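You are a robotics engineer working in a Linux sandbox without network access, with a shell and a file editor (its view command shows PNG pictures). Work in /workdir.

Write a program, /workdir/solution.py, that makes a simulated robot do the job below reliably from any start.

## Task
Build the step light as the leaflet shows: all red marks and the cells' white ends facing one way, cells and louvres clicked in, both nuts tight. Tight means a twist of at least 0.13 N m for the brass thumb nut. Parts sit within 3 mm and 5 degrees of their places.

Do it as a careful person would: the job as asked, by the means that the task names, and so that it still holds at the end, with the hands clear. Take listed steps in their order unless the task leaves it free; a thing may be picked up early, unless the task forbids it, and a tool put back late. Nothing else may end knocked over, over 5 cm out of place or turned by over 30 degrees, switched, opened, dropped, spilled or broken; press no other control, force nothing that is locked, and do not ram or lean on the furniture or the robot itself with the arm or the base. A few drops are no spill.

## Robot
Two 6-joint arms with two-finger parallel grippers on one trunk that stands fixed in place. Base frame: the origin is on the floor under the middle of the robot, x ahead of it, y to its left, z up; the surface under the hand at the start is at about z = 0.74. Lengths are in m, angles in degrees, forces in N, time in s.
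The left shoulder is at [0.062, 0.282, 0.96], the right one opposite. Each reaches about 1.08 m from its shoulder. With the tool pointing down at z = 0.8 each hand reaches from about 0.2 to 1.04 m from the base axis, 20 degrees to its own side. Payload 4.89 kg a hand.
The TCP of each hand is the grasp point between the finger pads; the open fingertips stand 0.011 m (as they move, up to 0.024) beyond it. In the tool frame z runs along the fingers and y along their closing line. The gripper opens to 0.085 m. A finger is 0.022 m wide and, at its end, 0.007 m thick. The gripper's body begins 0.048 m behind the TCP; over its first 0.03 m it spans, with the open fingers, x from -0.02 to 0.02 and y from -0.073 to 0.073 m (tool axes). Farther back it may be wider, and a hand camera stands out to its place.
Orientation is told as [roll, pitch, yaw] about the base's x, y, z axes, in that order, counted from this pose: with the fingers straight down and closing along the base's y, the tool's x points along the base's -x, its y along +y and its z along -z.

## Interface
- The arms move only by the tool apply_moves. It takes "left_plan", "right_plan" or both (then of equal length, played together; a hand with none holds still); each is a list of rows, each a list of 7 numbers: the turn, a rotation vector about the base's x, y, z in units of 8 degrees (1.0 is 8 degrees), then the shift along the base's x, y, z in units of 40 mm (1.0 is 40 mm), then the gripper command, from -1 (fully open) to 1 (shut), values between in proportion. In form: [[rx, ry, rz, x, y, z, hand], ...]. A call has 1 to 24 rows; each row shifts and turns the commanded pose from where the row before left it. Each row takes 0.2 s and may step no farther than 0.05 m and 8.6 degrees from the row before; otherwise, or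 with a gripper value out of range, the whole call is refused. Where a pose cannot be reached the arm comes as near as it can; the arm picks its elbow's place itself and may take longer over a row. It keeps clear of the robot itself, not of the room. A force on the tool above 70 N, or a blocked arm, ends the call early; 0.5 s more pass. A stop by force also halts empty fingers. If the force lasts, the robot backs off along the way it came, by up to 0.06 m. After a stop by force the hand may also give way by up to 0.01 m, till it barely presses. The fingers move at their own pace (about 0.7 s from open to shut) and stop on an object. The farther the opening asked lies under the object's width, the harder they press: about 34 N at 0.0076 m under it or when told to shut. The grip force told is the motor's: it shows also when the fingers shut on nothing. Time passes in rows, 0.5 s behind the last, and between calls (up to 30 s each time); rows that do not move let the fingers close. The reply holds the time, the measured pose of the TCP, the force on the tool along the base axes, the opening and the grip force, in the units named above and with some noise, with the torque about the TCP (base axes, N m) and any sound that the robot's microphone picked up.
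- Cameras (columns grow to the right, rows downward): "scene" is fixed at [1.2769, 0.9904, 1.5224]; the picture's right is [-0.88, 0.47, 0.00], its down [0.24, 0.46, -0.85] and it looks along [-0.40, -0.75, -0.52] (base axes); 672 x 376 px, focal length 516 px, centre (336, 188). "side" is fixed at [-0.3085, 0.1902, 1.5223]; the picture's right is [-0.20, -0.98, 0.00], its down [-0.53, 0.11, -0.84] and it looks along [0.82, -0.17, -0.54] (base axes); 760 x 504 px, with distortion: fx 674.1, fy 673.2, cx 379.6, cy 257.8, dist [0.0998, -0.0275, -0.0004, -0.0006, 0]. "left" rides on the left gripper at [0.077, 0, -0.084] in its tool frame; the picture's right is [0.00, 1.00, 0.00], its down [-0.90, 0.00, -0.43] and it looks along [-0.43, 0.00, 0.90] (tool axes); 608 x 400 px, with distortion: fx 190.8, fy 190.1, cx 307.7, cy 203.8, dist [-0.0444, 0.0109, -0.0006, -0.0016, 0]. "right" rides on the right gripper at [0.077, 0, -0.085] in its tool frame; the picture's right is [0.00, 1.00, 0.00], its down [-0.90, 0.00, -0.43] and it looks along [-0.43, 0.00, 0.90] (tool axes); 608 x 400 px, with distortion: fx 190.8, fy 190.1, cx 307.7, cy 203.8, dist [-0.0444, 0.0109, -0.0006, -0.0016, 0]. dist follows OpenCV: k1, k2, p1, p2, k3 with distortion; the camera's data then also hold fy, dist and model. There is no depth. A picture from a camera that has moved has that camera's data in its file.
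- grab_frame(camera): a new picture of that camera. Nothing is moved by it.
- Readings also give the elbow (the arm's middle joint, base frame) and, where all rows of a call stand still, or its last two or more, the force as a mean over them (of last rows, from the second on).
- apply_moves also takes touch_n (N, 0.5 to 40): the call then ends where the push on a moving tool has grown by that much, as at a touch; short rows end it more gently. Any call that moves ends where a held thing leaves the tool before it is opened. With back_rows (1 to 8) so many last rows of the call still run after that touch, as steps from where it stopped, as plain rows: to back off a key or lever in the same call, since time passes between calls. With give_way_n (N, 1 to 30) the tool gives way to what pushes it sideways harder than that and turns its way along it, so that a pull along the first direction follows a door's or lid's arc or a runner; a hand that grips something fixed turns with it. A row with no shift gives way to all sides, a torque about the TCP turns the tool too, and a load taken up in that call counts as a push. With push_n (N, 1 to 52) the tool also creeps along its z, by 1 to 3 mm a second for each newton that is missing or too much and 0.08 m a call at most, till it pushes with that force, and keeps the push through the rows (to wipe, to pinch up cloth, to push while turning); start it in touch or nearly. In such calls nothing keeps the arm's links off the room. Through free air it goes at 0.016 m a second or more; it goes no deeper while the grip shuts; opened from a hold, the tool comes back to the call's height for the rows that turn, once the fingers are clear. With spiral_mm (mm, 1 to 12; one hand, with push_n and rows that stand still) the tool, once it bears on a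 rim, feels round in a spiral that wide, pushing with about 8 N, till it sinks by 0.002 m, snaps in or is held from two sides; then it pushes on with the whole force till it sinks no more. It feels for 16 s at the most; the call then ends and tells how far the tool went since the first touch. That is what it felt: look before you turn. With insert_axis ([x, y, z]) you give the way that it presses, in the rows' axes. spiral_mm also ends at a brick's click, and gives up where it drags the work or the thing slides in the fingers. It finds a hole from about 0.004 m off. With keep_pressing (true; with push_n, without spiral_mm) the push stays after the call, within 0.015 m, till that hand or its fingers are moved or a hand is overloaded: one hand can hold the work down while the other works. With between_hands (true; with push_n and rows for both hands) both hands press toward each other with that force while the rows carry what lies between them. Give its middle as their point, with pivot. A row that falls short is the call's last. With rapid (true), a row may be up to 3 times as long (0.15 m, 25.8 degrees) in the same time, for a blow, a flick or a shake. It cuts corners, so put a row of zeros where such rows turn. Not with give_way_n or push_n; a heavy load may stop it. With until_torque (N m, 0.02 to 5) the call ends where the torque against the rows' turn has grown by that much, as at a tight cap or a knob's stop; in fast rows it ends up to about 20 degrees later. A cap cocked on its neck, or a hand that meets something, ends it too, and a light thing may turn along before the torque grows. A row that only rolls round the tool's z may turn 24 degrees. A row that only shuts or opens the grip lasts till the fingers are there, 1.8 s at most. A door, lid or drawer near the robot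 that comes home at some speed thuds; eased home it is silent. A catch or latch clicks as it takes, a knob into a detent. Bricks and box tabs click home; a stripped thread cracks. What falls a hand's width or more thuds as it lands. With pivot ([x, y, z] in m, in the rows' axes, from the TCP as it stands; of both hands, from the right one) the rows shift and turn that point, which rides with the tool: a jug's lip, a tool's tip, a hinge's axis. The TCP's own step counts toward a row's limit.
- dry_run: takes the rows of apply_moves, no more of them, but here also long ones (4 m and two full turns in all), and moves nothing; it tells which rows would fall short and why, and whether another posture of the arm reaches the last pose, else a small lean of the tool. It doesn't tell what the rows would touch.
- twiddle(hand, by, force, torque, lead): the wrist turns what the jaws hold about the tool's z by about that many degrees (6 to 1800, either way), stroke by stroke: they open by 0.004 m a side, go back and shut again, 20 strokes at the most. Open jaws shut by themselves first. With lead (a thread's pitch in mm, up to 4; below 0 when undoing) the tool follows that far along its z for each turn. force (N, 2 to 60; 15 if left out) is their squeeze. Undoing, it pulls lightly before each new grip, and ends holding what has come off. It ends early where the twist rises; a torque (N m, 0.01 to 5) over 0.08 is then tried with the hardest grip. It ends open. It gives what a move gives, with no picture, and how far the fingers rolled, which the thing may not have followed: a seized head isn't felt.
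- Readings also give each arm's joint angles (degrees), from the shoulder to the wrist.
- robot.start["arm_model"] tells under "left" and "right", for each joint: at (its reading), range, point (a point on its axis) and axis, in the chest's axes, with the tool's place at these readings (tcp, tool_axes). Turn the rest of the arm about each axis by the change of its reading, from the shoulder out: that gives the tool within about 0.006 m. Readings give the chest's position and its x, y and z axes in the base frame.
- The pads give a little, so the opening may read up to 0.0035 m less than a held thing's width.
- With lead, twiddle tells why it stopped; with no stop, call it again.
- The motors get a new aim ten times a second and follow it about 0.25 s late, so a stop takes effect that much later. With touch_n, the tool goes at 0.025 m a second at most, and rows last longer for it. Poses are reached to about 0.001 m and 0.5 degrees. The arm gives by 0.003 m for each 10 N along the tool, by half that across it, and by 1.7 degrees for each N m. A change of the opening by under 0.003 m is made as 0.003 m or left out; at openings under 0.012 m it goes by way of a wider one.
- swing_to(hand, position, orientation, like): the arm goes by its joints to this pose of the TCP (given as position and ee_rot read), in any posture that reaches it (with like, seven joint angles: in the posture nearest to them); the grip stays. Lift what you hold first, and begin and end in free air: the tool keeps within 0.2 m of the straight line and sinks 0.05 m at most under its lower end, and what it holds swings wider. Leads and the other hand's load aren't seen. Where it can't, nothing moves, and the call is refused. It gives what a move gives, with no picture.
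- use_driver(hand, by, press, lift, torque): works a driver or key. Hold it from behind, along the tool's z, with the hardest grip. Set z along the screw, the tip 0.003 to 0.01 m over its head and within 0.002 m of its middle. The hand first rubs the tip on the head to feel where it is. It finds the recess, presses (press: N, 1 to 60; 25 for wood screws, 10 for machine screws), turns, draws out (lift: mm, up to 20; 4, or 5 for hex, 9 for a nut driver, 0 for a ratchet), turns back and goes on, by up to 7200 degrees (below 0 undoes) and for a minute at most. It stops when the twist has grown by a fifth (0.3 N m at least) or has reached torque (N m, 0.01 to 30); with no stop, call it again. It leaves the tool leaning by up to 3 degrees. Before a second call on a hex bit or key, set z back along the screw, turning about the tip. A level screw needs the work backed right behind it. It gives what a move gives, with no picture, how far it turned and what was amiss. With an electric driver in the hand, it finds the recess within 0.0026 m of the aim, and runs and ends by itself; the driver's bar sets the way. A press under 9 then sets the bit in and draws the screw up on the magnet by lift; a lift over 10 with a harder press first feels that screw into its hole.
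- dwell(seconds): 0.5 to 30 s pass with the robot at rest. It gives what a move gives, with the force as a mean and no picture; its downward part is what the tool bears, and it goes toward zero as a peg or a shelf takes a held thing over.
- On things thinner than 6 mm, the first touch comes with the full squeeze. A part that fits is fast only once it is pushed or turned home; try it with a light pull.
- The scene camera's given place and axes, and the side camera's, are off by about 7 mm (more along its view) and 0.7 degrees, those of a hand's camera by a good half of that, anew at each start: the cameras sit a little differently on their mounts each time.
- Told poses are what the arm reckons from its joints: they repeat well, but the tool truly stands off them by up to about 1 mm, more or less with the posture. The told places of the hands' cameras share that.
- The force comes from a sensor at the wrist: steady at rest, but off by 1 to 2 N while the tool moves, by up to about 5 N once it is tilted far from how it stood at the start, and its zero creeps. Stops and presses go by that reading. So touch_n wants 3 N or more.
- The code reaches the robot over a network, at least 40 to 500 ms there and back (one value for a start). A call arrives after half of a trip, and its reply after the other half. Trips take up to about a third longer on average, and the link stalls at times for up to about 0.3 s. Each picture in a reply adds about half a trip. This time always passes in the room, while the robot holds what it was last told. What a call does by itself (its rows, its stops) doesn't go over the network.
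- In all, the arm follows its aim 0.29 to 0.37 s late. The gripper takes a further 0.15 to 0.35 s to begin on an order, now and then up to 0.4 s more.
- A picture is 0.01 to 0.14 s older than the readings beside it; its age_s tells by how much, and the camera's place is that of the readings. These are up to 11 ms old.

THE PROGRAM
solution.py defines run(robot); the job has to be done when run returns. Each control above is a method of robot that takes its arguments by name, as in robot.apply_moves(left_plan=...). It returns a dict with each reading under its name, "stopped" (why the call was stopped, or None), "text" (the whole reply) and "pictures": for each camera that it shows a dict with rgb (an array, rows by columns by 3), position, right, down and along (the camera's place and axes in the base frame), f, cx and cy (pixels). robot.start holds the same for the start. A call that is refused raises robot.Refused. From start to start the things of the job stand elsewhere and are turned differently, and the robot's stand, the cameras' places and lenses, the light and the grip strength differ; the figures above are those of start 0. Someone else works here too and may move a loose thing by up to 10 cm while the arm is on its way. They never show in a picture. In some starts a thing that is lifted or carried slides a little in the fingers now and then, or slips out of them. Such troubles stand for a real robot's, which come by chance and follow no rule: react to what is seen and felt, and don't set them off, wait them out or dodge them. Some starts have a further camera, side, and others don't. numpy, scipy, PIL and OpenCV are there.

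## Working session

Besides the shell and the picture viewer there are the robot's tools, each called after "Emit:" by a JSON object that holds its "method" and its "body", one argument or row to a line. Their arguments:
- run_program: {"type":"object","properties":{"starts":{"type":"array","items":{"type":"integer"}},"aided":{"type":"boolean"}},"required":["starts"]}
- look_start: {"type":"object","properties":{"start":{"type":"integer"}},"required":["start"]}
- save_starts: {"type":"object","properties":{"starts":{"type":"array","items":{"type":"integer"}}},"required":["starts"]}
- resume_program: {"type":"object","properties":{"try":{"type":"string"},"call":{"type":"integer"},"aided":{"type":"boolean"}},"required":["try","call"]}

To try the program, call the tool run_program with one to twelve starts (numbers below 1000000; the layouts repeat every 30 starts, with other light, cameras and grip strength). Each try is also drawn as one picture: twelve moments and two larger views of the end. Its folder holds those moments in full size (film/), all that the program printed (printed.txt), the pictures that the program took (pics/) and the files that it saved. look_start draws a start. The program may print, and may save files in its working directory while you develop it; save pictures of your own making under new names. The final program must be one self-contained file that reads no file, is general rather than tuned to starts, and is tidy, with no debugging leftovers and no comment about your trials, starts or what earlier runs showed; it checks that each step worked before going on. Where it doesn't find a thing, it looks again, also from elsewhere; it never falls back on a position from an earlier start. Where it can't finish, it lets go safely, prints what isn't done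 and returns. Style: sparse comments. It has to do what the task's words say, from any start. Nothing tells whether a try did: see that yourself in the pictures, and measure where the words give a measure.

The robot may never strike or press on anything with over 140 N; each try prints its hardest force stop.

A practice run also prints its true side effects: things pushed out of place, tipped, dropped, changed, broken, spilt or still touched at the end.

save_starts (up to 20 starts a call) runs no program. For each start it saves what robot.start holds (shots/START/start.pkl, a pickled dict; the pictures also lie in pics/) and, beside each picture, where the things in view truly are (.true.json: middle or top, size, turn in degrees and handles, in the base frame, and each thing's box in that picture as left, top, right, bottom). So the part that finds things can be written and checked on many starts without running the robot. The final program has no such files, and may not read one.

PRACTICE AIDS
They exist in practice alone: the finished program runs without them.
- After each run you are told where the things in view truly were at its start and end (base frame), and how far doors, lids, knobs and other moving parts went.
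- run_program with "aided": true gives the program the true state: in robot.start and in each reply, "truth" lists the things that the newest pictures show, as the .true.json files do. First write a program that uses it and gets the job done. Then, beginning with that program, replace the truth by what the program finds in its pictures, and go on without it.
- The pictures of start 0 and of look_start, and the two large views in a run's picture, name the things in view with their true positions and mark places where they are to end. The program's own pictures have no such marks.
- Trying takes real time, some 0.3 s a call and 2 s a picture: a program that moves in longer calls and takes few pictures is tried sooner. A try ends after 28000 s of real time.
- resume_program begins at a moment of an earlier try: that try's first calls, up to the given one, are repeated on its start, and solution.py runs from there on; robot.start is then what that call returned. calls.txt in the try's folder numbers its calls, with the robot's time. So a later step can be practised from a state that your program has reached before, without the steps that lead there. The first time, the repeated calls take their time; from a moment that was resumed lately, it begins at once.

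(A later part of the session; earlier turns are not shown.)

```bash
cd /workdir && ls && cat build.py && cat src/10_base.py src/20_arm.py
```

```text
base.py
build.py
cam.py
core.py
dv.py
geo.py
m1.py
m2.py
mont.py
pics
runs
shots
solution.py
src
start0
survey_dev.py
t1.py
t2.py
tmp
import glob,sys
s=''.join(open(f).read() for f in sorted(glob.glob('src/*.py')))
open('core.py','w').write(s)
if len(sys.argv)>1: s+='\n\n'+open(sys.argv[1]+'.py').read()
open('solution.py','w').write(s)
"""Builds the step light: cells, board, reflector, lens, cover, louvres and nuts.

Lengths are in mm and angles in degrees; poses are 4 x 4 matrices in the base frame.
A hand's frame has its origin at the TCP, z up along the fingers and the camera towards -x.
A part's frame has its origin in the middle of its underside and x towards its red mark.
"""
import itertools

import cv2
import numpy as np
from scipy.spatial.transform import Rotation

TABLE = 740.0
WIDE_OPEN = 85.3
FLIP = np.diag([-1.0, 1.0, -1.0])


class Trouble(Exception):
    """A step did not work."""


def pose(x=0.0, y=0.0, z=0.0, yaw=0.0, pitch=0.0, roll=0.0):
    T = np.eye(4)
    T[:3, :3] = Rotation.from_euler("xyz", [roll, pitch, yaw], degrees=True).as_matrix()
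    T[:3, 3] = x, y, z
    return T


def twist(v):
    """The pose of a shift v[:3] and a rotation vector v[3:]."""
    T = np.eye(4)
    T[:3, :3] = Rotation.from_rotvec(v[3:], degrees=True).as_matrix()
    T[:3, 3] = v[:3]
    return T


def untwist(T):
    return np.r_[T[:3, 3], Rotation.from_matrix(T[:3, :3]).as_rotvec(degrees=True)]


def frame(axes, origin):
    u, _, v = np.linalg.svd(np.array(axes, float).T)
    T = np.eye(4)
    T[:3, :3], T[:3, 3] = u @ v, origin
    return T


def inv(T):
    return np.linalg.inv(T)


def apply(T, points):
    return np.asarray(points, float) @ T[:3, :3].T + T[:3, 3]


def shifted(T, x=0.0, y=0.0, z=0.0):
    T = T.copy()
    T[:3, 3] += x, y, z
    return T


def wrap(angle):
    return (angle + 180.0) % 360.0 - 180.0


def lean_and_yaw(T):
    """Splits an orientation into a level rotation vector and the yaw that precedes it."""
    axis = np.cross([0.0, 0.0, 1.0], T[:3, 2])
    size = np.linalg.norm(axis)
    lean = axis / max(size, 1e-12) * np.degrees(np.arctan2(size, T[2, 2]))
    R = Rotation.from_rotvec(-lean, degrees=True).as_matrix() @ T[:3, :3]
    return lean, np.degrees(np.arctan2(R[1, 0], R[0, 0]))


def yaw_of(T):
    return lean_and_yaw(T)[1]


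def tilt_of(T):
    return np.linalg.norm(lean_and_yaw(T)[0])


def apart(A, B):
    return np.linalg.norm(A[:2, 3] - B[:2, 3])


def box(x0, x1, y0, y1, z0, z1):
    return np.array([sorted((x0, x1)), sorted((y0, y1)), sorted((z0, z1))], float).T


def fingertip(opening):
    """How far the fingertips stand beyond the TCP."""
    return np.interp(opening, [0, 17, 34, 51, 60, 68, 77, 85.3], [24, 24.3, 23.1, 20.8, 18.9, 16.7, 13.9, 10.8])


def gripper_boxes(opening):
    tip, half = -fingertip(opening), opening / 2
    boxes = [box(-22, 22, -73, 73, 48, 78)]
    for s in (-1, 1):
        boxes += [box(-11, 11, s * half, s * (half + 7.5), tip, tip + 14),
                  box(-11, 11, s * half, s * (half + 14), tip + 14, tip + 38),
                  box(-20, 20, s * min(half, 12 + half / 2), s * (half + 28), tip + 38, 50)]
    return boxes


class Hand:
    """One arm: its reach, its moves and its camera."""

    SHOULDER_Z, OFFSET, WRIST, TOOL = 960.0, 134.0, 100.0, 242.0
    STRETCH, ROLL_LIMIT = 806.0, 166.0

    def __init__(self, robot, name):
        self.robot, self.name = robot, name
        self.side = 1 if name == "left" else -1
        start = robot.start
        model = start["arm_model"][name]
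        chest = frame(start["chest axes"], 1000 * np.array(start["chest position"]))
        self.base = apply(chest, 1000 * np.array(model["point"][0]))[:2]
        self.note(start)
        self.aim = chest @ frame(FLIP @ model["tool_axes"], np.zeros(3))
        self.aim[:3, 3] = self.at[:3, 3]
        self.mount = inv(self.aim) @ camera_pose(start["pictures"][name])
        self.lens_fix = np.eye(4)
        self.calibrated = False
        self.asked = WIDE_OPEN
        self.load = None

    def note(self, reply):
        roll, pitch, yaw = reply[self.name + "_ee_rot"]
        self.at = pose(*1000 * np.array(reply[self.name + "_position"]), yaw, pitch, roll)
        self.opening = 1000 * reply[self.name + "_gripper_width"]
        self.force = np.array(reply.get(self.name + "_mean force", reply[self.name + "_ft_force"]))
        self.reply = reply
        return reply

    def posture(self, T):
        """For a pose: how far the arm is stretched, the wrist's roll, and the arm's heading."""
        wrist = T[:3, 3] + self.TOOL * T[:3, 2] - [*self.base, self.SHOULDER_Z]
        radius = max(np.hypot(*wrist[:2]), self.OFFSET)
        heading = np.arctan2(wrist[1], wrist[0]) + self.side * np.arcsin(self.OFFSET / radius)
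        normal = np.array([-np.sin(heading), np.cos(heading), 0.0])
        outward = np.cross(normal, T[:3, 2])
        outward /= np.linalg.norm(outward)
        forearm_end = wrist - self.WRIST * outward
        stretch = np.linalg.norm(forearm_end - normal * (forearm_end @ normal))
        roll = np.arctan2(np.cross(outward, T[:3, 0]) @ T[:3, 2], outward @ T[:3, 0])
        return stretch, np.degrees(roll), np.degrees(heading)

    def reaches(self, T, spare=0.0):
        stretch, roll, _ = self.posture(T)
        return 170 < stretch < self.STRETCH - spare and abs(roll) < self.ROLL_LIMIT

    def line(self, start, goal, step=36.0, turn=7.5):
        """Poses along a straight line; the yaw goes the way that the wrist allows."""
        ends = []
        for T in (start, goal):
            lean, yaw = lean_and_yaw(T)
            _, roll, heading = self.posture(T)
            ends.append(np.r_[T[:3, 3], lean, heading + roll + wrap(yaw - heading - roll)])
        change = ends[1] - ends[0]
        angle = np.hypot(np.linalg.norm(change[3:6]), change[6])
        rows = int(np.ceil(max(np.linalg.norm(change[:3]) / step, angle / turn, 1e-6)))
        pace = np.ones(1) if rows == 1 else np.r_[0.5, np.ones(rows - 1), 0.5]
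        between = ends[0] + np.outer(np.cumsum(pace) / pace.sum(), change)
        return [twist(v[:6]) @ pose(yaw=v[6]) for v in between]

    def follow(self, poses, **options):
        """Plays the poses as rows; returns why it was stopped, if it was."""
        grip = float(np.clip(1 - 2 * self.asked / WIDE_OPEN, -1, 1))
        for first in range(0, len(poses), 24):
            chain = [self.aim] + poses[first:first + 24]
            rows = []
            for A, B in zip(chain, chain[1:]):
                turn = Rotation.from_matrix(B[:3, :3] @ A[:3, :3].T).as_rotvec(degrees=True)
                rows.append([*map(float, turn / 8), *map(float, (B[:3, 3] - A[:3, 3]) / 40), grip])
            reply = self.note(self.robot.apply_moves(**{self.name + "_plan": rows}, **options))
            self.aim = chain[-1]
            if reply["stopped"]:
                self.aim = self.nearest_on(chain)
                return reply["stopped"]
        return None

    def nearest_on(self, chain):
        fine = [A @ twist(untwist(inv(A) @ B) * k / 20) for A, B in zip(chain, chain[1:]) for k in range(21)]
        best = min(fine, key=lambda T: np.linalg.norm(untwist(inv(self.at) @ T)))
        return best if np.linalg.norm(untwist(inv(self.at) @ best)) < 2 else self.at.copy()

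    def move(self, goal, step=36.0, **options):
        return self.follow(self.line(self.aim, goal, step), **options)

    def rest(self, rows=1):
        return self.follow([self.aim] * rows)

    def look(self):
        return Shot(self.robot.grab_frame(camera=self.name)["pictures"][self.name], self)
```

```bash
cd /workdir && cat src/30_shot.py src/40_parts.py
```

```text
PLAN_FOCAL, PLAN_HALF = 190.0, 380


def camera_pose(picture):
    return frame([picture["right"], picture["down"], picture["along"]], 1000 * np.array(picture["position"]))


def blocked(eye, points, solids, slack=1.0):
    """Which of the points lie behind one of the solids, each a pose and its boxes."""
    hidden = np.zeros(len(points), bool)
    for T, boxes in solids:
        back = inv(T)
        start = apply(back, eye)
        rays = (apply(back, points) - start).astype(np.float32)
        stop = 1 - slack / np.linalg.norm(rays, axis=1)
        slope = 1 / np.where(rays == 0, np.float32(1e-9), rays).T
        for low, high in boxes:
            a = (low - start).astype(np.float32)[:, None] * slope
            b = (high - start).astype(np.float32)[:, None] * slope
            enter, leave = np.minimum(a, b).max(0), np.maximum(a, b).min(0)
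            hidden |= (enter < leave) & (enter < stop) & (leave > 0)
    return hidden


def grown(boxes, by):
    return [b + [[-by], [by]] for b in boxes]


class Shot:
    """A picture of a hand's camera, with its colours taken relative to the table's wood."""

    def __init__(self, picture, hand):
        self.hand, self.opening = hand, hand.opening
        self.told = camera_pose(picture)
        self.tool = self.told @ inv(hand.mount)
        self.focal = np.array([picture["f"], picture.get("fy", picture["f"])])
        self.centre = np.array([picture["cx"], picture["cy"]]) - 0.5
        self.dist = picture.get("dist", np.zeros(5))
        rgb = picture["rgb"].astype(np.float32)
        logs = np.log(cv2.GaussianBlur(rgb, (0, 0), 0.7) + 5)
        tone = np.dstack([logs[..., 0] - logs[..., 1], logs[..., 2] - logs[..., 1], logs.mean(2)])
        warmth = tone[..., 0] - tone[..., 1]
        wood = (warmth > 0.35) & (tone[..., 0] > 0.03) & (tone[..., 2] > 3.7)
        usual = np.median(tone[wood], axis=0) if wood.sum() > 500 else np.float32([0.2, -0.33, 4.7])
        local = usual
        for blur in (16, 7):
            wood = (abs(tone - local) < [0.05, 0.09, 0.7]).all(2) & (abs(tone - usual) < [0.07, 0.13, 1.0]).all(2)
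            sums = np.dstack([tone * wood[..., None], wood]).astype(np.float32)
            sums = cv2.resize(sums, None, fx=0.25, fy=0.25, interpolation=cv2.INTER_AREA)
            sums = cv2.resize(cv2.GaussianBlur(sums, (0, 0), blur), tone.shape[1::-1])
            local = (sums[..., :3] + 0.03 * local) / (sums[..., 3:] + 0.03)
        self.tone = (tone - local).astype(np.float32)
        gain = np.exp([0.2 - usual[0], 0.0, -0.33 - usual[1]]) * 120 / np.exp(usual[2])
        self.rgb = rgb * gain.astype(np.float32)
        self.carried = [(self.tool @ hand.load.in_hand, hand.load.kind.boxes)] if hand.load else []
        self.plan_view = None

    @property
    def camera(self):
        return self.told @ self.hand.lens_fix

    def project(self, points, camera=None):
        q = apply(inv(self.camera if camera is None else camera), points)
        x, y = np.clip(q[:, :2].T / np.maximum(q[:, 2], 1e-3), -2.5, 2.5)
        k1, k2, p1, p2, k3 = self.dist
        r2 = x * x + y * y
        bulge = 1 + r2 * (k1 + r2 * (k2 + r2 * k3))
        u = x * bulge + 2 * p1 * x * y + p2 * (r2 + 2 * x * x)
        v = y * bulge + p1 * (r2 + 2 * y * y) + 2 * p2 * x * y
        return np.c_[u, v] * self.focal + self.centre

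    def sees(self, points, solids=(), margin=2.0):
        pixels = self.project(points)
        rows, columns = self.rgb.shape[:2]
        inside = (pixels > 4).all(1) & (pixels < [columns - 5, rows - 50]).all(1)
        own = (self.tool, grown(gripper_boxes(self.opening), margin))
        inside[inside] = ~blocked(self.camera[:3, 3], points[inside], [own, *solids])
        return inside

    def materials(self):
        """The picture redrawn as from straight above: a map for each material, and one of what is seen."""
        if self.plan_view is None:
            hidden = np.zeros(self.rgb.shape[:2], np.uint8)
            for T, boxes in [(self.tool, gripper_boxes(self.opening))] + self.carried:
                for b in grown(boxes, 3):
                    corners = self.project(apply(T, list(itertools.product(*b.T))))
                    cv2.fillConvexPoly(hidden, cv2.convexHull(corners.astype(np.int32)), 1)
            hidden[[0, 1, -2, -1]] = hidden[:, [0, 1, -2, -1]] = hidden[-55:] = 1
            lens = np.array([[self.focal[0], 0, self.centre[0]], [0, self.focal[1], self.centre[1]], [0, 0, 1]])
            upright = np.array([[PLAN_FOCAL, 0, PLAN_HALF], [0, PLAN_FOCAL, PLAN_HALF], [0, 0, 1.0]])
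            turn = np.diag([1.0, -1.0, -1.0]) @ self.camera[:3, :3]
            size = (2 * PLAN_HALF + 1,) * 2
            pixels = np.dstack(cv2.initUndistortRectifyMap(lens, np.array(self.dist), turn, upright, size, cv2.CV_32F))
            pixels = np.nan_to_num(pixels).clip(-9, 9999)
            seen = 1 - sample(hidden, pixels, cv2.INTER_NEAREST).astype(np.float32)
            seen[[0, -1]] = seen[:, [0, -1]] = 0
            self.plan_view = {name: m * seen for name, m in materials_of(sample(self.tone, pixels)).items()}
            self.plan_view["seen"] = seen
        return self.plan_view

    def plan_index(self, x, y, z):
        eye = self.camera[:3, 3]
        scale = np.float32(PLAN_FOCAL / np.maximum(eye[2] - z, 20))
        column = ((x - np.float32(eye[0])) * scale + (PLAN_HALF + 0.5)).astype(np.int32).clip(0, 2 * PLAN_HALF)
        row = ((np.float32(eye[1]) - y) * scale + (PLAN_HALF + 0.5)).astype(np.int32).clip(0, 2 * PLAN_HALF)
        return row * (2 * PLAN_HALF + 1) + column


def ramp(value, zero, one):
    return np.clip((value - zero) / (one - zero), 0, 1)


def materials_of(tone):
    red, blue, light = np.moveaxis(tone, -1, 0)
    wood = ramp(abs(red), 0.13, 0.06) * ramp(abs(blue), 0.2, 0.1)
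    grey = ramp(abs(red + 0.18), 0.2, 0.1) * ramp(abs(blue - 0.29), 0.22, 0.11)
    found = dict(wood=wood * ramp(light, -1.1, -0.7), grey=grey,
                 white=grey * ramp(light, -0.25, 0.1),
                 paper=ramp(abs(red + 0.15), 0.14, 0.08) * ramp(blue, 0.08, 0.16) * ramp(light, -0.6, -0.25),
                 black=ramp(light, -0.3, -0.65) * ramp(blue, 0.0, 0.15) * ramp(red, -0.5, -0.35),
                 green=ramp(red, -0.22, -0.38) * ramp(blue, 0.32, 0.2),
                 blue=ramp(red, -0.22, -0.36) * ramp(blue, 0.3, 0.42),
                 red=ramp(red, 0.03, 0.25) * ramp(blue, -0.05, 0.08),
                 brass=ramp(blue, -0.15, -0.35) * ramp(abs(red - 0.05), 0.3, 0.2))
    return {name: m.astype(np.float32) for name, m in found.items()}


def sample(image, pixels, how=cv2.INTER_LINEAR):
    pixels = pixels.astype(np.float32)
    return cv2.remap(image, pixels[..., 0], pixels[..., 1], how, borderMode=cv2.BORDER_REPLICATE)


# Colour mixes that rise across an edge, going out of the named material.
OUT_OF_GREY, OUT_OF_GREEN, OUT_OF_RED = (1, 0, -1), (1, -1, 0), (-1, 1, 0)
OUT_OF_BLACK, OUT_OF_BRASS, INTO_HOLE = (0.4, 0.4, 0.4), (-0.8, 0, 1.4), (-0.5, -0.5, -0.5)


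def edge(a, b, outward, mix, spacing=3.0):
    """Samples along an edge; each row holds a point, the tangent, the way out and the colour mix."""
    a, b = np.array(a, float), np.array(b, float)
    length = np.linalg.norm(b - a)
    count = max(2, int(length / spacing))
    points = a + np.outer(np.linspace(0.8 / length, 1 - 0.8 / length, count), b - a)
    return np.c_[points, np.tile(np.r_[(b - a) / length, outward, mix], (count, 1))]


def polygon(corners, z, mix, spacing=3.0):
    """The edges of a level polygon; going round it anticlockwise, the way out is to the right."""
    pairs = zip(corners, corners[1:] + corners[:1])
    return np.vstack([edge((*a, z), (*b, z), (b[1] - a[1], a[0] - b[0], 0), mix, spacing) for a, b in pairs])


def oblong(x, y):
    return [(-x, -y), (x, -y), (x, y), (-x, y)]


def hole(x, y, z, radius, count=12):
    c, s = np.cos(np.arange(count) * 2 * np.pi / count), np.sin(np.arange(count) * 2 * np.pi / count)
    zero = 0 * c
    return np.c_[x + radius * c, y + radius * s, z + zero, -s, c, zero, -c, -s, zero, np.tile(INTO_HOLE, (count, 1))]


def box_outline(b, eye, mix, spacing=3.0):
    """The edges of a box that lie on its silhouette."""
    rows = []
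    for i, j, k in ((0, 1, 2), (1, 2, 0), (2, 0, 1)):
        for sj, sk in itertools.product((0, 1), repeat=2):
            facing = [(eye[axis] - b[s, axis]) * (2 * s - 1) > 0 for axis, s in ((j, sj), (k, sk))]
            if facing[0] != facing[1]:
                ends, outward = np.zeros((2, 3)), np.zeros(3)
                ends[:, i], ends[:, j], ends[:, k] = b[:, i], b[sj, j], b[sk, k]
                outward[[j, k]] = 2 * sj - 1, 2 * sk - 1
                rows.append(edge(*ends, outward, mix, spacing))
    return np.vstack(rows)


def drum_outline(start, end, radius, eye, mix, spacing=2.0, caps=(True, True)):
    """The silhouette of a cylinder."""
    start, end = np.array(start, float), np.array(end, float)
    axis = (end - start) / np.linalg.norm(end - start)
    towards = eye - start - axis * ((eye - start) @ axis)
    distance = max(np.linalg.norm(towards), 1e-6)
    towards, rows = towards / distance, []
    across = np.cross(axis, towards)
    limit = np.arccos(min(1, radius / distance))
    if distance > radius:
        for s in (-1, 1):
            out = np.cos(limit) * towards + s * np.sin(limit) * across
            rows.append(edge(start + radius * out, end + radius * out, out, mix, spacing))
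    for centre, way, wanted in ((start, -axis, caps[0]), (end, axis, caps[1])):
        for angle in np.arange(-np.pi, np.pi, spacing / radius):
            if wanted and (abs(angle) < limit) != ((eye - centre) @ way > 0):
                out = np.cos(angle) * towards + np.sin(angle) * across
                rows.append(np.r_[centre + radius * out, np.cross(axis, out), out + way, mix])
    return np.vstack(rows)


def housing_edges(eye):
    rows = box_outline(box(-112, 112, -29, 29, 0, 18), eye, OUT_OF_GREY)
    return rows[(rows[:, 0] < 91) | ((rows[:, 0] > 111.5) & (abs(rows[:, 1]) < 25))]


def cover_edges(eye):
    return np.vstack([polygon(oblong(111.6, 28.6), 30, OUT_OF_GREY),
                      polygon([(74, -10.3), (86.8, 0), (74, 10.3)], 30, OUT_OF_RED)])


def plate_edges(thickness, mix):
    return lambda eye: box_outline(box(-93, 93, -18, 18, 0, thickness), eye, mix)


def cell_edges(eye):
    return np.vstack([drum_outline((-25, 0, 7), (11.5, 0, 7), 7, eye, OUT_OF_GREEN),
                      drum_outline((11.5, 0, 7), (24.5, 0, 7), 7, eye, OUT_OF_GREY, caps=(False, True))])


def louvre_edges(eye):
    rows = box_outline(box(-10, 10, -27, 27, 0, 10.5), eye, OUT_OF_BLACK, 1.5)
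    rows = rows[(abs(rows[:, 1]) > 17) | ((rows[:, 0] < -9) & (rows[:, 2] > 10))]
    return np.vstack([rows, hole(0, -21.5, 10.5, 2.6), hole(0, 21.5, 10.5, 2.6)])


def nut_edges(eye):
    return np.vstack([drum_outline((0, 0, 0), (0, 0, 12), 10.8, eye, OUT_OF_BRASS, 1.5), hole(0, 0, 12, 3.2)])


def spots(xs, ys, z):
    return np.array([(x, y, z) for x in xs for y in ys], float)


def fence(x, y, z, along=7, across=2):
    """Spots round an oblong."""
    return np.vstack([spots(np.linspace(-x + 6, x - 6, along), (-y, y), z),
                      spots((-x, x), np.linspace(-y / 2, y / 2, across), z)])


def circle(radius, z, count=8):
    angles = np.arange(count) * 2 * np.pi / count
    return np.c_[radius * np.cos(angles), radius * np.sin(angles), np.full(count, z)]


class Kind:
    """A kind of part. Its looks are groups of spots with the material that they show (or with "-", don't)."""

    def __init__(self, name, size, looks, edges=None, boxes=None, period=360, lies_at=0.0):
        self.name, self.size, self.looks, self.edges = name, np.array(size, float), looks, edges
        self.period, self.lies_at = period, lies_at
        self.boxes = boxes or [box(-size[0] / 2, size[0] / 2, -size[1] / 2, size[1] / 2, 0, size[2])]


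def plate(name, thickness, material, mix):
    looks = [(material, np.vstack([fence(88, 14, thickness, 9), spots((-72, -36, 0, 36, 72), (0,), thickness)])),
             ("-" + material, spots(np.linspace(-80, 80, 7), (-25, 25), thickness / 2)),
             ("-" + material, spots((-100, 100), (-10, 0, 10), thickness / 2)),
             (material, spots((-80, 80), (-10, 0, 10), thickness))]
    return Kind(name, (186, 36, thickness), looks, plate_edges(thickness, mix), period=180, lies_at=10.0)


HOUSING = Kind("housing", (224, 58, 18),
               [("-wood", fence(108, 25, 14, 11)), ("wood", spots(np.linspace(-100, 100, 9), (-38, 38), 9)),
                ("wood", spots((-122, 122), (-20, -10, 10, 20), 9)), ("grey", spots(np.linspace(-100, 80, 7), (-25, 25), 14)),
                ("red", np.vstack([spots((100,), (-20, -13, 13, 20), 4), spots((98, 106), (-27.5, 27.5), 18)]))],
               housing_edges,
               [box(-112, 112, -29, 29, 0, 18), box(-92, 92, -10, 10, 0, 23)]
               + [box(s * x0, s * x1, -r, r, 0, z) for s in (-1, 1) for x0, x1, r, z in ((84, 107, 5.5, 44), (98, 104, 3, 58))])
COVER = Kind("cover", (224, 58, 30),
             [("grey", np.vstack([fence(107, 23, 30, 11), spots((-90, -80, 93), (-12, 12), 30)])),
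              ("-grey", np.vstack([spots(np.linspace(-100, 100, 7), (-35, 35), 30), spots((-118, 118), (-15, 15), 30)])),
              ("-grey", spots((-36, 0, 36), (-9, 0, 9), 27)), ("red", spots((77, 80), (-2.5, 2.5), 30))],
             cover_edges)
BOARD = plate("board", 2.0, "green", OUT_OF_GREEN)
REFLECTOR = plate("reflector", 10.0, "white", OUT_OF_GREY)
LENS = plate("lens", 6.0, "blue", OUT_OF_GREY)
CELL = Kind("cell", (50, 14, 14),
            [("green", spots(np.linspace(-21, 8, 5), (-3.5, 0, 3.5), 9)), ("grey", spots((15, 18, 21), (-3, 0, 3), 9)),
             ("-green", fence(31, 11.5, 7, 6)), ("-grey", spots((15, 21), (-12, 12), 7))],
            cell_edges, lies_at=6.0)
LOUVRE = Kind("louvre", (20, 54, 10.5),
              [("black", np.vstack([spots((-6, -1), (-22, -11, 0, 11, 22), 9), spots((6,), (-22, 22), 9)])),
               ("wood", np.vstack([spots((-17, 17), (-22, -8, 8, 22), 5), spots((-5, 5), (-34, 34), 5)])),
               ("red", spots((7.5,), (-11, -4, 4, 11), 4))],
              louvre_edges)
NUT = Kind("nut", (22, 22, 12), [("brass", circle(7, 10)), ("-brass", circle(16.5, 6, 10)), ("wood", circle(21, 6, 10))],
           nut_edges, period=0)

# The leaflet's frame lies in the middle of its foot, with y towards where it leans.
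LEAFLET_RUN, LEAFLET_TOP = 193.0, 265.0
SLOPE = np.array([0, LEAFLET_RUN, LEAFLET_TOP]) / LEAFLET_TOP


def on_leaflet(xs, heights):
    return np.array([(x, 0, 0) + z * SLOPE for x in xs for z in heights])


LEAFLET = Kind("leaflet", (420, LEAFLET_RUN, LEAFLET_TOP),
               [("paper", on_leaflet(np.linspace(-195, 195, 9), (7,))), ("wood", spots(np.linspace(-195, 195, 9), (-12,), 0)),
                ("paper", on_leaflet((-200, 200), (15, 45, 90, 150, 210))), ("-paper", on_leaflet((-224, 224), (8, 25, 45))),
                ("wood", on_leaflet((-224, 224), (4, 15))), ("-wood", on_leaflet((-140, 0, 140), (40, 100, 160, 220)))],
               boxes=[box(-210, 210, z * SLOPE[1], LEAFLET_RUN, z, z + 15) for z in np.arange(0, LEAFLET_TOP, 15)])
```

```bash
cd /workdir && cat src/50_see.py dv.py t2.py survey_dev.py mont.py
```

```text
def likeness(kind, shots, x, y, z, yaws):
    """How well the pictures show the kind at each place (rows) and yaw (columns), from 0 to 1."""
    cos, sin = np.float32(np.cos(np.radians(yaws))[:, None]), np.float32(np.sin(np.radians(yaws))[:, None])
    x, y, score = np.float32(x)[:, None, None], np.float32(y)[:, None, None], 1.0
    for material, points in kind.looks:
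        px, py, pz = np.float32(points.T)
        found = seen = 0.0
        for shot in shots:
            index = shot.plan_index(x + (cos * px - sin * py), y + (sin * px + cos * py), z + pz)
            found = found + shot.materials()[material.lstrip("-")].ravel()[index].sum(2)
            seen = seen + shot.materials()["seen"].ravel()[index].sum(2)
        if material[0] == "-":
            found = seen - found
        doubt = 0.35 * np.maximum(len(points) - seen, 0)
        share = (found + 0.3 * doubt) / (seen + doubt)
        score = score * (np.sqrt(share) if material == "red" else share)
    return score ** (3 / len(kind.looks))


def search(kind, shots, centre, radius, z, most=1, least=0.3):
    """The likeliest poses of the kind within the radius, as (likeness, pose), the best first."""
    step = max(2.0, min(kind.size[:2].min() / 6, 12))
    x, y = [g.ravel() + c for g, c in zip(np.meshgrid(*[np.arange(-radius, radius + 1, step)] * 2), centre)]
    hint = {COVER: "grey", HOUSING: "-wood", LEAFLET: "paper"}.get(kind, kind.looks[0][0])
    reach = kind.size[:2].min() / 2.5 if kind is not LEAFLET else 14
    near = Kind("", kind.size, [(hint, circle(reach, kind.looks[0][1][0, 2]))])
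    share = likeness(near, shots, x, y, z, np.zeros(1))[:, 0] ** (1 / 3)
    keep = (share > 0.34) & (np.hypot(x - centre[0], y - centre[1]) <= radius)
    if kind is LEAFLET:
        keep = (share > 0.15) & (likeness(Kind("", kind.size, [("wood", circle(14, 0))]), shots, x, y, z, np.zeros(1))[:, 0] > 0.01)
    elif kind in (COVER, HOUSING):
        keep &= likeness(Kind("", kind.size, [("wood", circle(70, 0, 16))]), shots, x, y, z, np.zeros(1))[:, 0] > 0.02
    x, y = x[keep], y[keep]
    turn = min(12.0, np.degrees(2.5 * step / kind.size[:2].max()))
    yaws = np.arange(0, max(kind.period, 1), turn)
    if not len(x):
        return []
    scores = np.vstack([likeness(kind, shots, x[k:k + 400], y[k:k + 400], z, yaws) for k in range(0, len(x), 400)])
    best, found = scores.max(1), []
    for _ in range(most + 2):
        i = best.argmax()
        if best[i] < 0.5 * least:
            break
        fx, fy = [g.ravel() + c for g, c in zip(np.meshgrid(*[np.linspace(-step, step, 7)] * 2), (x[i], y[i]))]
        fine_yaws = yaws[scores[i].argmax()] + (np.linspace(-turn, turn, 9) if kind.period else np.zeros(1))
        fine = likeness(kind, shots, fx, fy, z, fine_yaws)
        weight = np.maximum(fine - 0.93 * fine.max(), 1e-12)
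        weight /= weight.sum()
        if fine.max() >= least:
            found.append((fine.max(), pose(weight.sum(1) @ fx, weight.sum(1) @ fy, z, weight.sum(0) @ fine_yaws)))
        best[np.hypot(x - x[i], y - y[i]) < max(kind.size[:2].min(), kind.size[:2].max() / 2)] = 0
    return sorted(found, key=lambda f: -f[0])[:most]


class EdgeView:
    """A part's edges as one picture should show them, and the picture's gradients across them."""

    def __init__(self, kind, T, shot, solids, span):
        self.shot = shot
        rows = kind.edges(apply(inv(T), shot.camera[:3, 3]))
        rows = rows[shot.sees(apply(T, rows[:, :3]), [(T, kind.boxes[1:]), *solids])]
        self.points, self.count = rows[:, :3], len(rows)
        if not self.count:
            return
        self.pixels = shot.project(apply(T, self.points))
        along = shot.project(apply(T, self.points + 0.1 * rows[:, 3:6])) - self.pixels
        along /= np.linalg.norm(along, axis=1, keepdims=True) + 1e-9
        outward = shot.project(apply(T, self.points + 0.01 * rows[:, 6:9])) - self.pixels
        self.normal = along[:, ::-1] * [1, -1]
        self.normal *= np.where((self.normal * outward).sum(1) < 0, -1, 1)[:, None]
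        steps = np.arange(-span - 0.75, span + 0.76, 0.25)
        across = self.pixels[:, None] + steps[:, None] * self.normal[:, None]
        colours = sum(sample(shot.rgb, across + k * along[:, None], cv2.INTER_CUBIC) for k in (-1, 0, 1)) / 3
        profile = np.einsum("nsc,nc->ns", colours, rows[:, 9:12])
        self.rise = cv2.GaussianBlur(profile[:, 6:] - profile[:, :-6], (0, 1), 1.2)
        self.steps = steps[3:-3]

    def offsets(self, T, camera=None):
        """How far each sample would lie from where it was laid, along its normal."""
        return ((self.shot.project(apply(T, self.points), camera) - self.pixels) * self.normal).sum(1)

    def slopes(self, T):
        return np.stack([self.offsets(T @ twist(0.01 * e)) / 0.01 for e in np.eye(6)], 1)

    def match(self, width):
        """The offset of the edge found for each sample, and its weight."""
        rise, i = self.rise, np.arange(self.count)
        peak = (rise[:, 1:-1] >= rise[:, :-2]) & (rise[:, 1:-1] > rise[:, 2:])
        k = 1 + (peak * np.maximum(rise, 0)[:, 1:-1] * np.exp(-0.5 * (self.steps[1:-1] / width) ** 2)).argmax(1)
        a, b, c = rise[i, k - 1], rise[i, k], rise[i, k + 1]
        offset = self.steps[k] + 0.25 * np.clip(0.5 * (a - c) / np.minimum(a - 2 * b + c, -1e-6), -1, 1)
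        return offset, ramp(b, 3, 14) * peak[i, k - 1]


class Fit:
    """A part's pose from its edges. Spread is how far the guess may be off in each of the part's six freedoms."""

    def __init__(self, kind, guess, shots, spread, solids=(), sweep=None):
        self.pose, self.support, self.count, self.error = guess, 0.0, 0, np.array(spread, float)
        lay = lambda span: [v for v in (EdgeView(kind, self.pose, s, solids, span) for s in shots) if v.count]
        if sweep is not None:
            self.sweep(lay(16), sweep)
        stiffness, fringe = np.diag(1 / np.r_[spread, 0.15] ** 2), 0.0
        for width in (2.5, 1.8, 1.2, 1.0, 0.8, 0.8):
            self.views = lay(np.ceil(2 * width))
            if not self.views:
                return
            slopes = np.vstack([np.c_[v.slopes(self.pose), np.ones(v.count)] for v in self.views])
            offset, strength = np.hstack([v.match(width) for v in self.views])
            state = np.r_[untwist(inv(guess) @ self.pose), 0.0]
            change = np.r_[np.zeros(6), fringe]
            for _ in range(4):
                miss = offset - slopes @ change
                weight = strength / (1 + (miss / (0.45 * width)) ** 2) / 0.5 ** 2
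                normal = slopes.T @ (slopes * weight[:, None]) + stiffness
                change = np.linalg.solve(normal, slopes.T @ (weight * offset) - stiffness @ state)
            self.pose, fringe = self.pose @ twist(change[:6]), change[6]
        self.count = len(miss)
        self.support = float(np.mean((abs(miss) < 0.8) * np.sqrt(strength)))
        self.error = np.sqrt(np.diag(np.linalg.inv(normal)))[:6]

    def sweep(self, views, ranges):
        """Tries a grid of poses round the guess and keeps the one whose edges rise most."""
        if not views:
            return
        slopes = np.vstack([v.slopes(self.pose) for v in views])
        rise = np.vstack([np.sqrt(ramp(v.rise, 3, 40)) for v in views])
        counts = np.clip(np.ceil(np.array(ranges) * np.percentile(abs(slopes), 90, axis=0)), 0, 10).astype(int)
        grid = np.array(list(itertools.product(*[np.linspace(-r, r, 2 * n + 1) if n else [0] for r, n in zip(ranges, counts)])))
        index = np.rint((grid @ slopes.T - views[0].steps[0]) * 4).astype(int).clip(0, rise.shape[1] - 1)
        self.pose = self.pose @ twist(grid[rise[np.arange(len(rise)), index].sum(1).argmax()])
import json,glob,pickle,types,numpy as np,cv2
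import core
from core import *
from PIL import Image, ImageDraw
from mont import mont,crop
KIND={'housing':'housing','board':'board','reflector':'reflector','lens':'lens','cover':'cover','cell':'cell','nut':'nut','louvre':'louvre','leaflet':'leaflet'}
def truth(s):
    T={}
    for f in sorted(glob.glob(f'shots/{s%30}/pics/*.true.json')):
        for t in json.load(open(f))['things']:
            k=KIND.get(t['name'].split()[-1],t['name'])
            T[(k,tuple(t['centre']))]=(k,pose(t['centre'][0]*1e3,t['centre'][1]*1e3,t['foot_top_z'][0]*1e3,t['yaw']))
    return list(T.values())
def shot(l,hands):
    h=hands.setdefault(l['hand'],types.SimpleNamespace(name=l['hand'],mount=l['mount'],lens_fix=np.eye(4),load=None))
    h.opening=l['opening']; h.load=l.get('load')
    s=Shot(l['pic'],h); s.raw=l['pic']['rgb']; return s
def survey_shots(s):
    H={}; return [shot(l,H) for l in pickle.load(open(f'runs/007_start{s}/log.pkl','rb'))]
KINDS={k.name:k for k in (HOUSING,COVER,BOARD,REFLECTOR,LENS,CELL,LOUVRE,NUT,LEAFLET)}
def overlay(S,items,bx=None,sc=3,gamma=0.7,pad=25):
    pts=[]
    for kind,T in items:
        if kind.edges:
            r=kind.edges(apply(inv(T),S.camera[:3,3])); P=apply(T,r[:,:3]); P=P[S.sees(P)]
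        else: P=apply(T,np.vstack([p for m,p in kind.looks]))
        pts.append(S.project(P))
    pts=np.vstack(pts) if pts else np.zeros((0,2))
    if bx is None: bx=(*np.maximum(pts.min(0)-pad,0).astype(int),*np.minimum(pts.max(0)+pad,[608,400]).astype(int))
    im=crop(S.raw,tuple(int(v) for v in bx),sc,gamma); d=ImageDraw.Draw(im)
    for u,v in (pts+0.5-bx[:2])*sc: d.ellipse([u-.7,v-.7,u+.7,v+.7],fill=(0,255,255))
    return im
from dv import *
import time,sys
for s in map(int,sys.argv[1:]):
    S=survey_shots(s); TR=truth(s); t=time.time(); out=[]
    lf=search(LEAFLET,S,(850,-150),600,TABLE,2,0.1); t1=time.time()-t
    print(s,'leaflet',[(round(float(a),2),*np.round((T@pose(0,96.5))[:2,3]),round(yaw_of(T))) for a,T in lf],[(*T[:2,3],round(yaw_of(T))) for k,T in TR if k=='leaflet'],round(t1,1))
    for name,kind in KINDS.items():
        if name=='leaflet': continue
        F=[]
        for sh in S:
            F+=search(kind,[sh],sh.camera[:2,3]+sh.camera[:2,2]*200,380,TABLE+kind.lies_at,5,0.15)
        good=[];err=[]
        for k,T in TR:
            if k!=name: continue
            c=[(a,apart(T,U),abs(wrap((yaw_of(T)-yaw_of(U))*360/max(kind.period,1)))*kind.period/360) for a,U in F if apart(T,U)<15]
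            c=max(c) if c else (0,0,0); good.append(c[0]); err.append(c[1:])
        bad=[a for a,U in F if all(apart(T,U)>=15 for k,T in TR if k==name)]
        out.append(f"{name[:4]} {min(good):.2f}/{max(bad,default=0):.2f} e{np.max(err,0)[0]:.0f},{np.max(err,0)[1]:.0f}")
    print('  ',' | '.join(out),round(time.time()-t))
import pickle
def run(robot):
    H={n:Hand(robot,n) for n in('left','right')}
    log=[]
    for n,h in H.items():
        for x,pitch in ((520,0),(740,0),(850,-15)):
            T=pose(x,h.side*230,1060,0,pitch)
            st=h.move(T); h.rest()
            print(n,np.round(untwist(inv(T)@h.at),1),st,np.round(h.posture(T),1),h.reply[n+'_joint angles'])
            r=robot.grab_frame(camera=n)
            log.append(dict(hand=n,pic=r['pictures'][n],opening=h.opening,mount=h.mount))
        h.move(pose(340,h.side*470,1100))
        print(np.round(h.at[:3,3]),h.reply[n+'_joint angles'])
    pickle.dump(log,open('log.pkl','wb'))
import sys,pickle
from PIL import Image, ImageDraw
import numpy as np
def mont(ims,cols,path,labels=None):
    w=max(i.width for i in ims); h=max(i.height for i in ims)
    W=Image.new('RGB',(w*cols,h*((len(ims)+cols-1)//cols)))
    for k,i in enumerate(ims):
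        i=i.copy()
        if labels: ImageDraw.Draw(i).text((3,3),str(labels[k]),fill=(255,255,0))
        W.paste(i,((k%cols)*w,(k//cols)*h))
    W.save(path)
def crop(rgb,box,s,gamma=1.0):
    a=(255*(rgb/255.)**gamma).astype(np.uint8)
    im=Image.fromarray(a).crop(box); return im.resize((int(im.width*s),int(im.height*s)),Image.BICUBIC)
```

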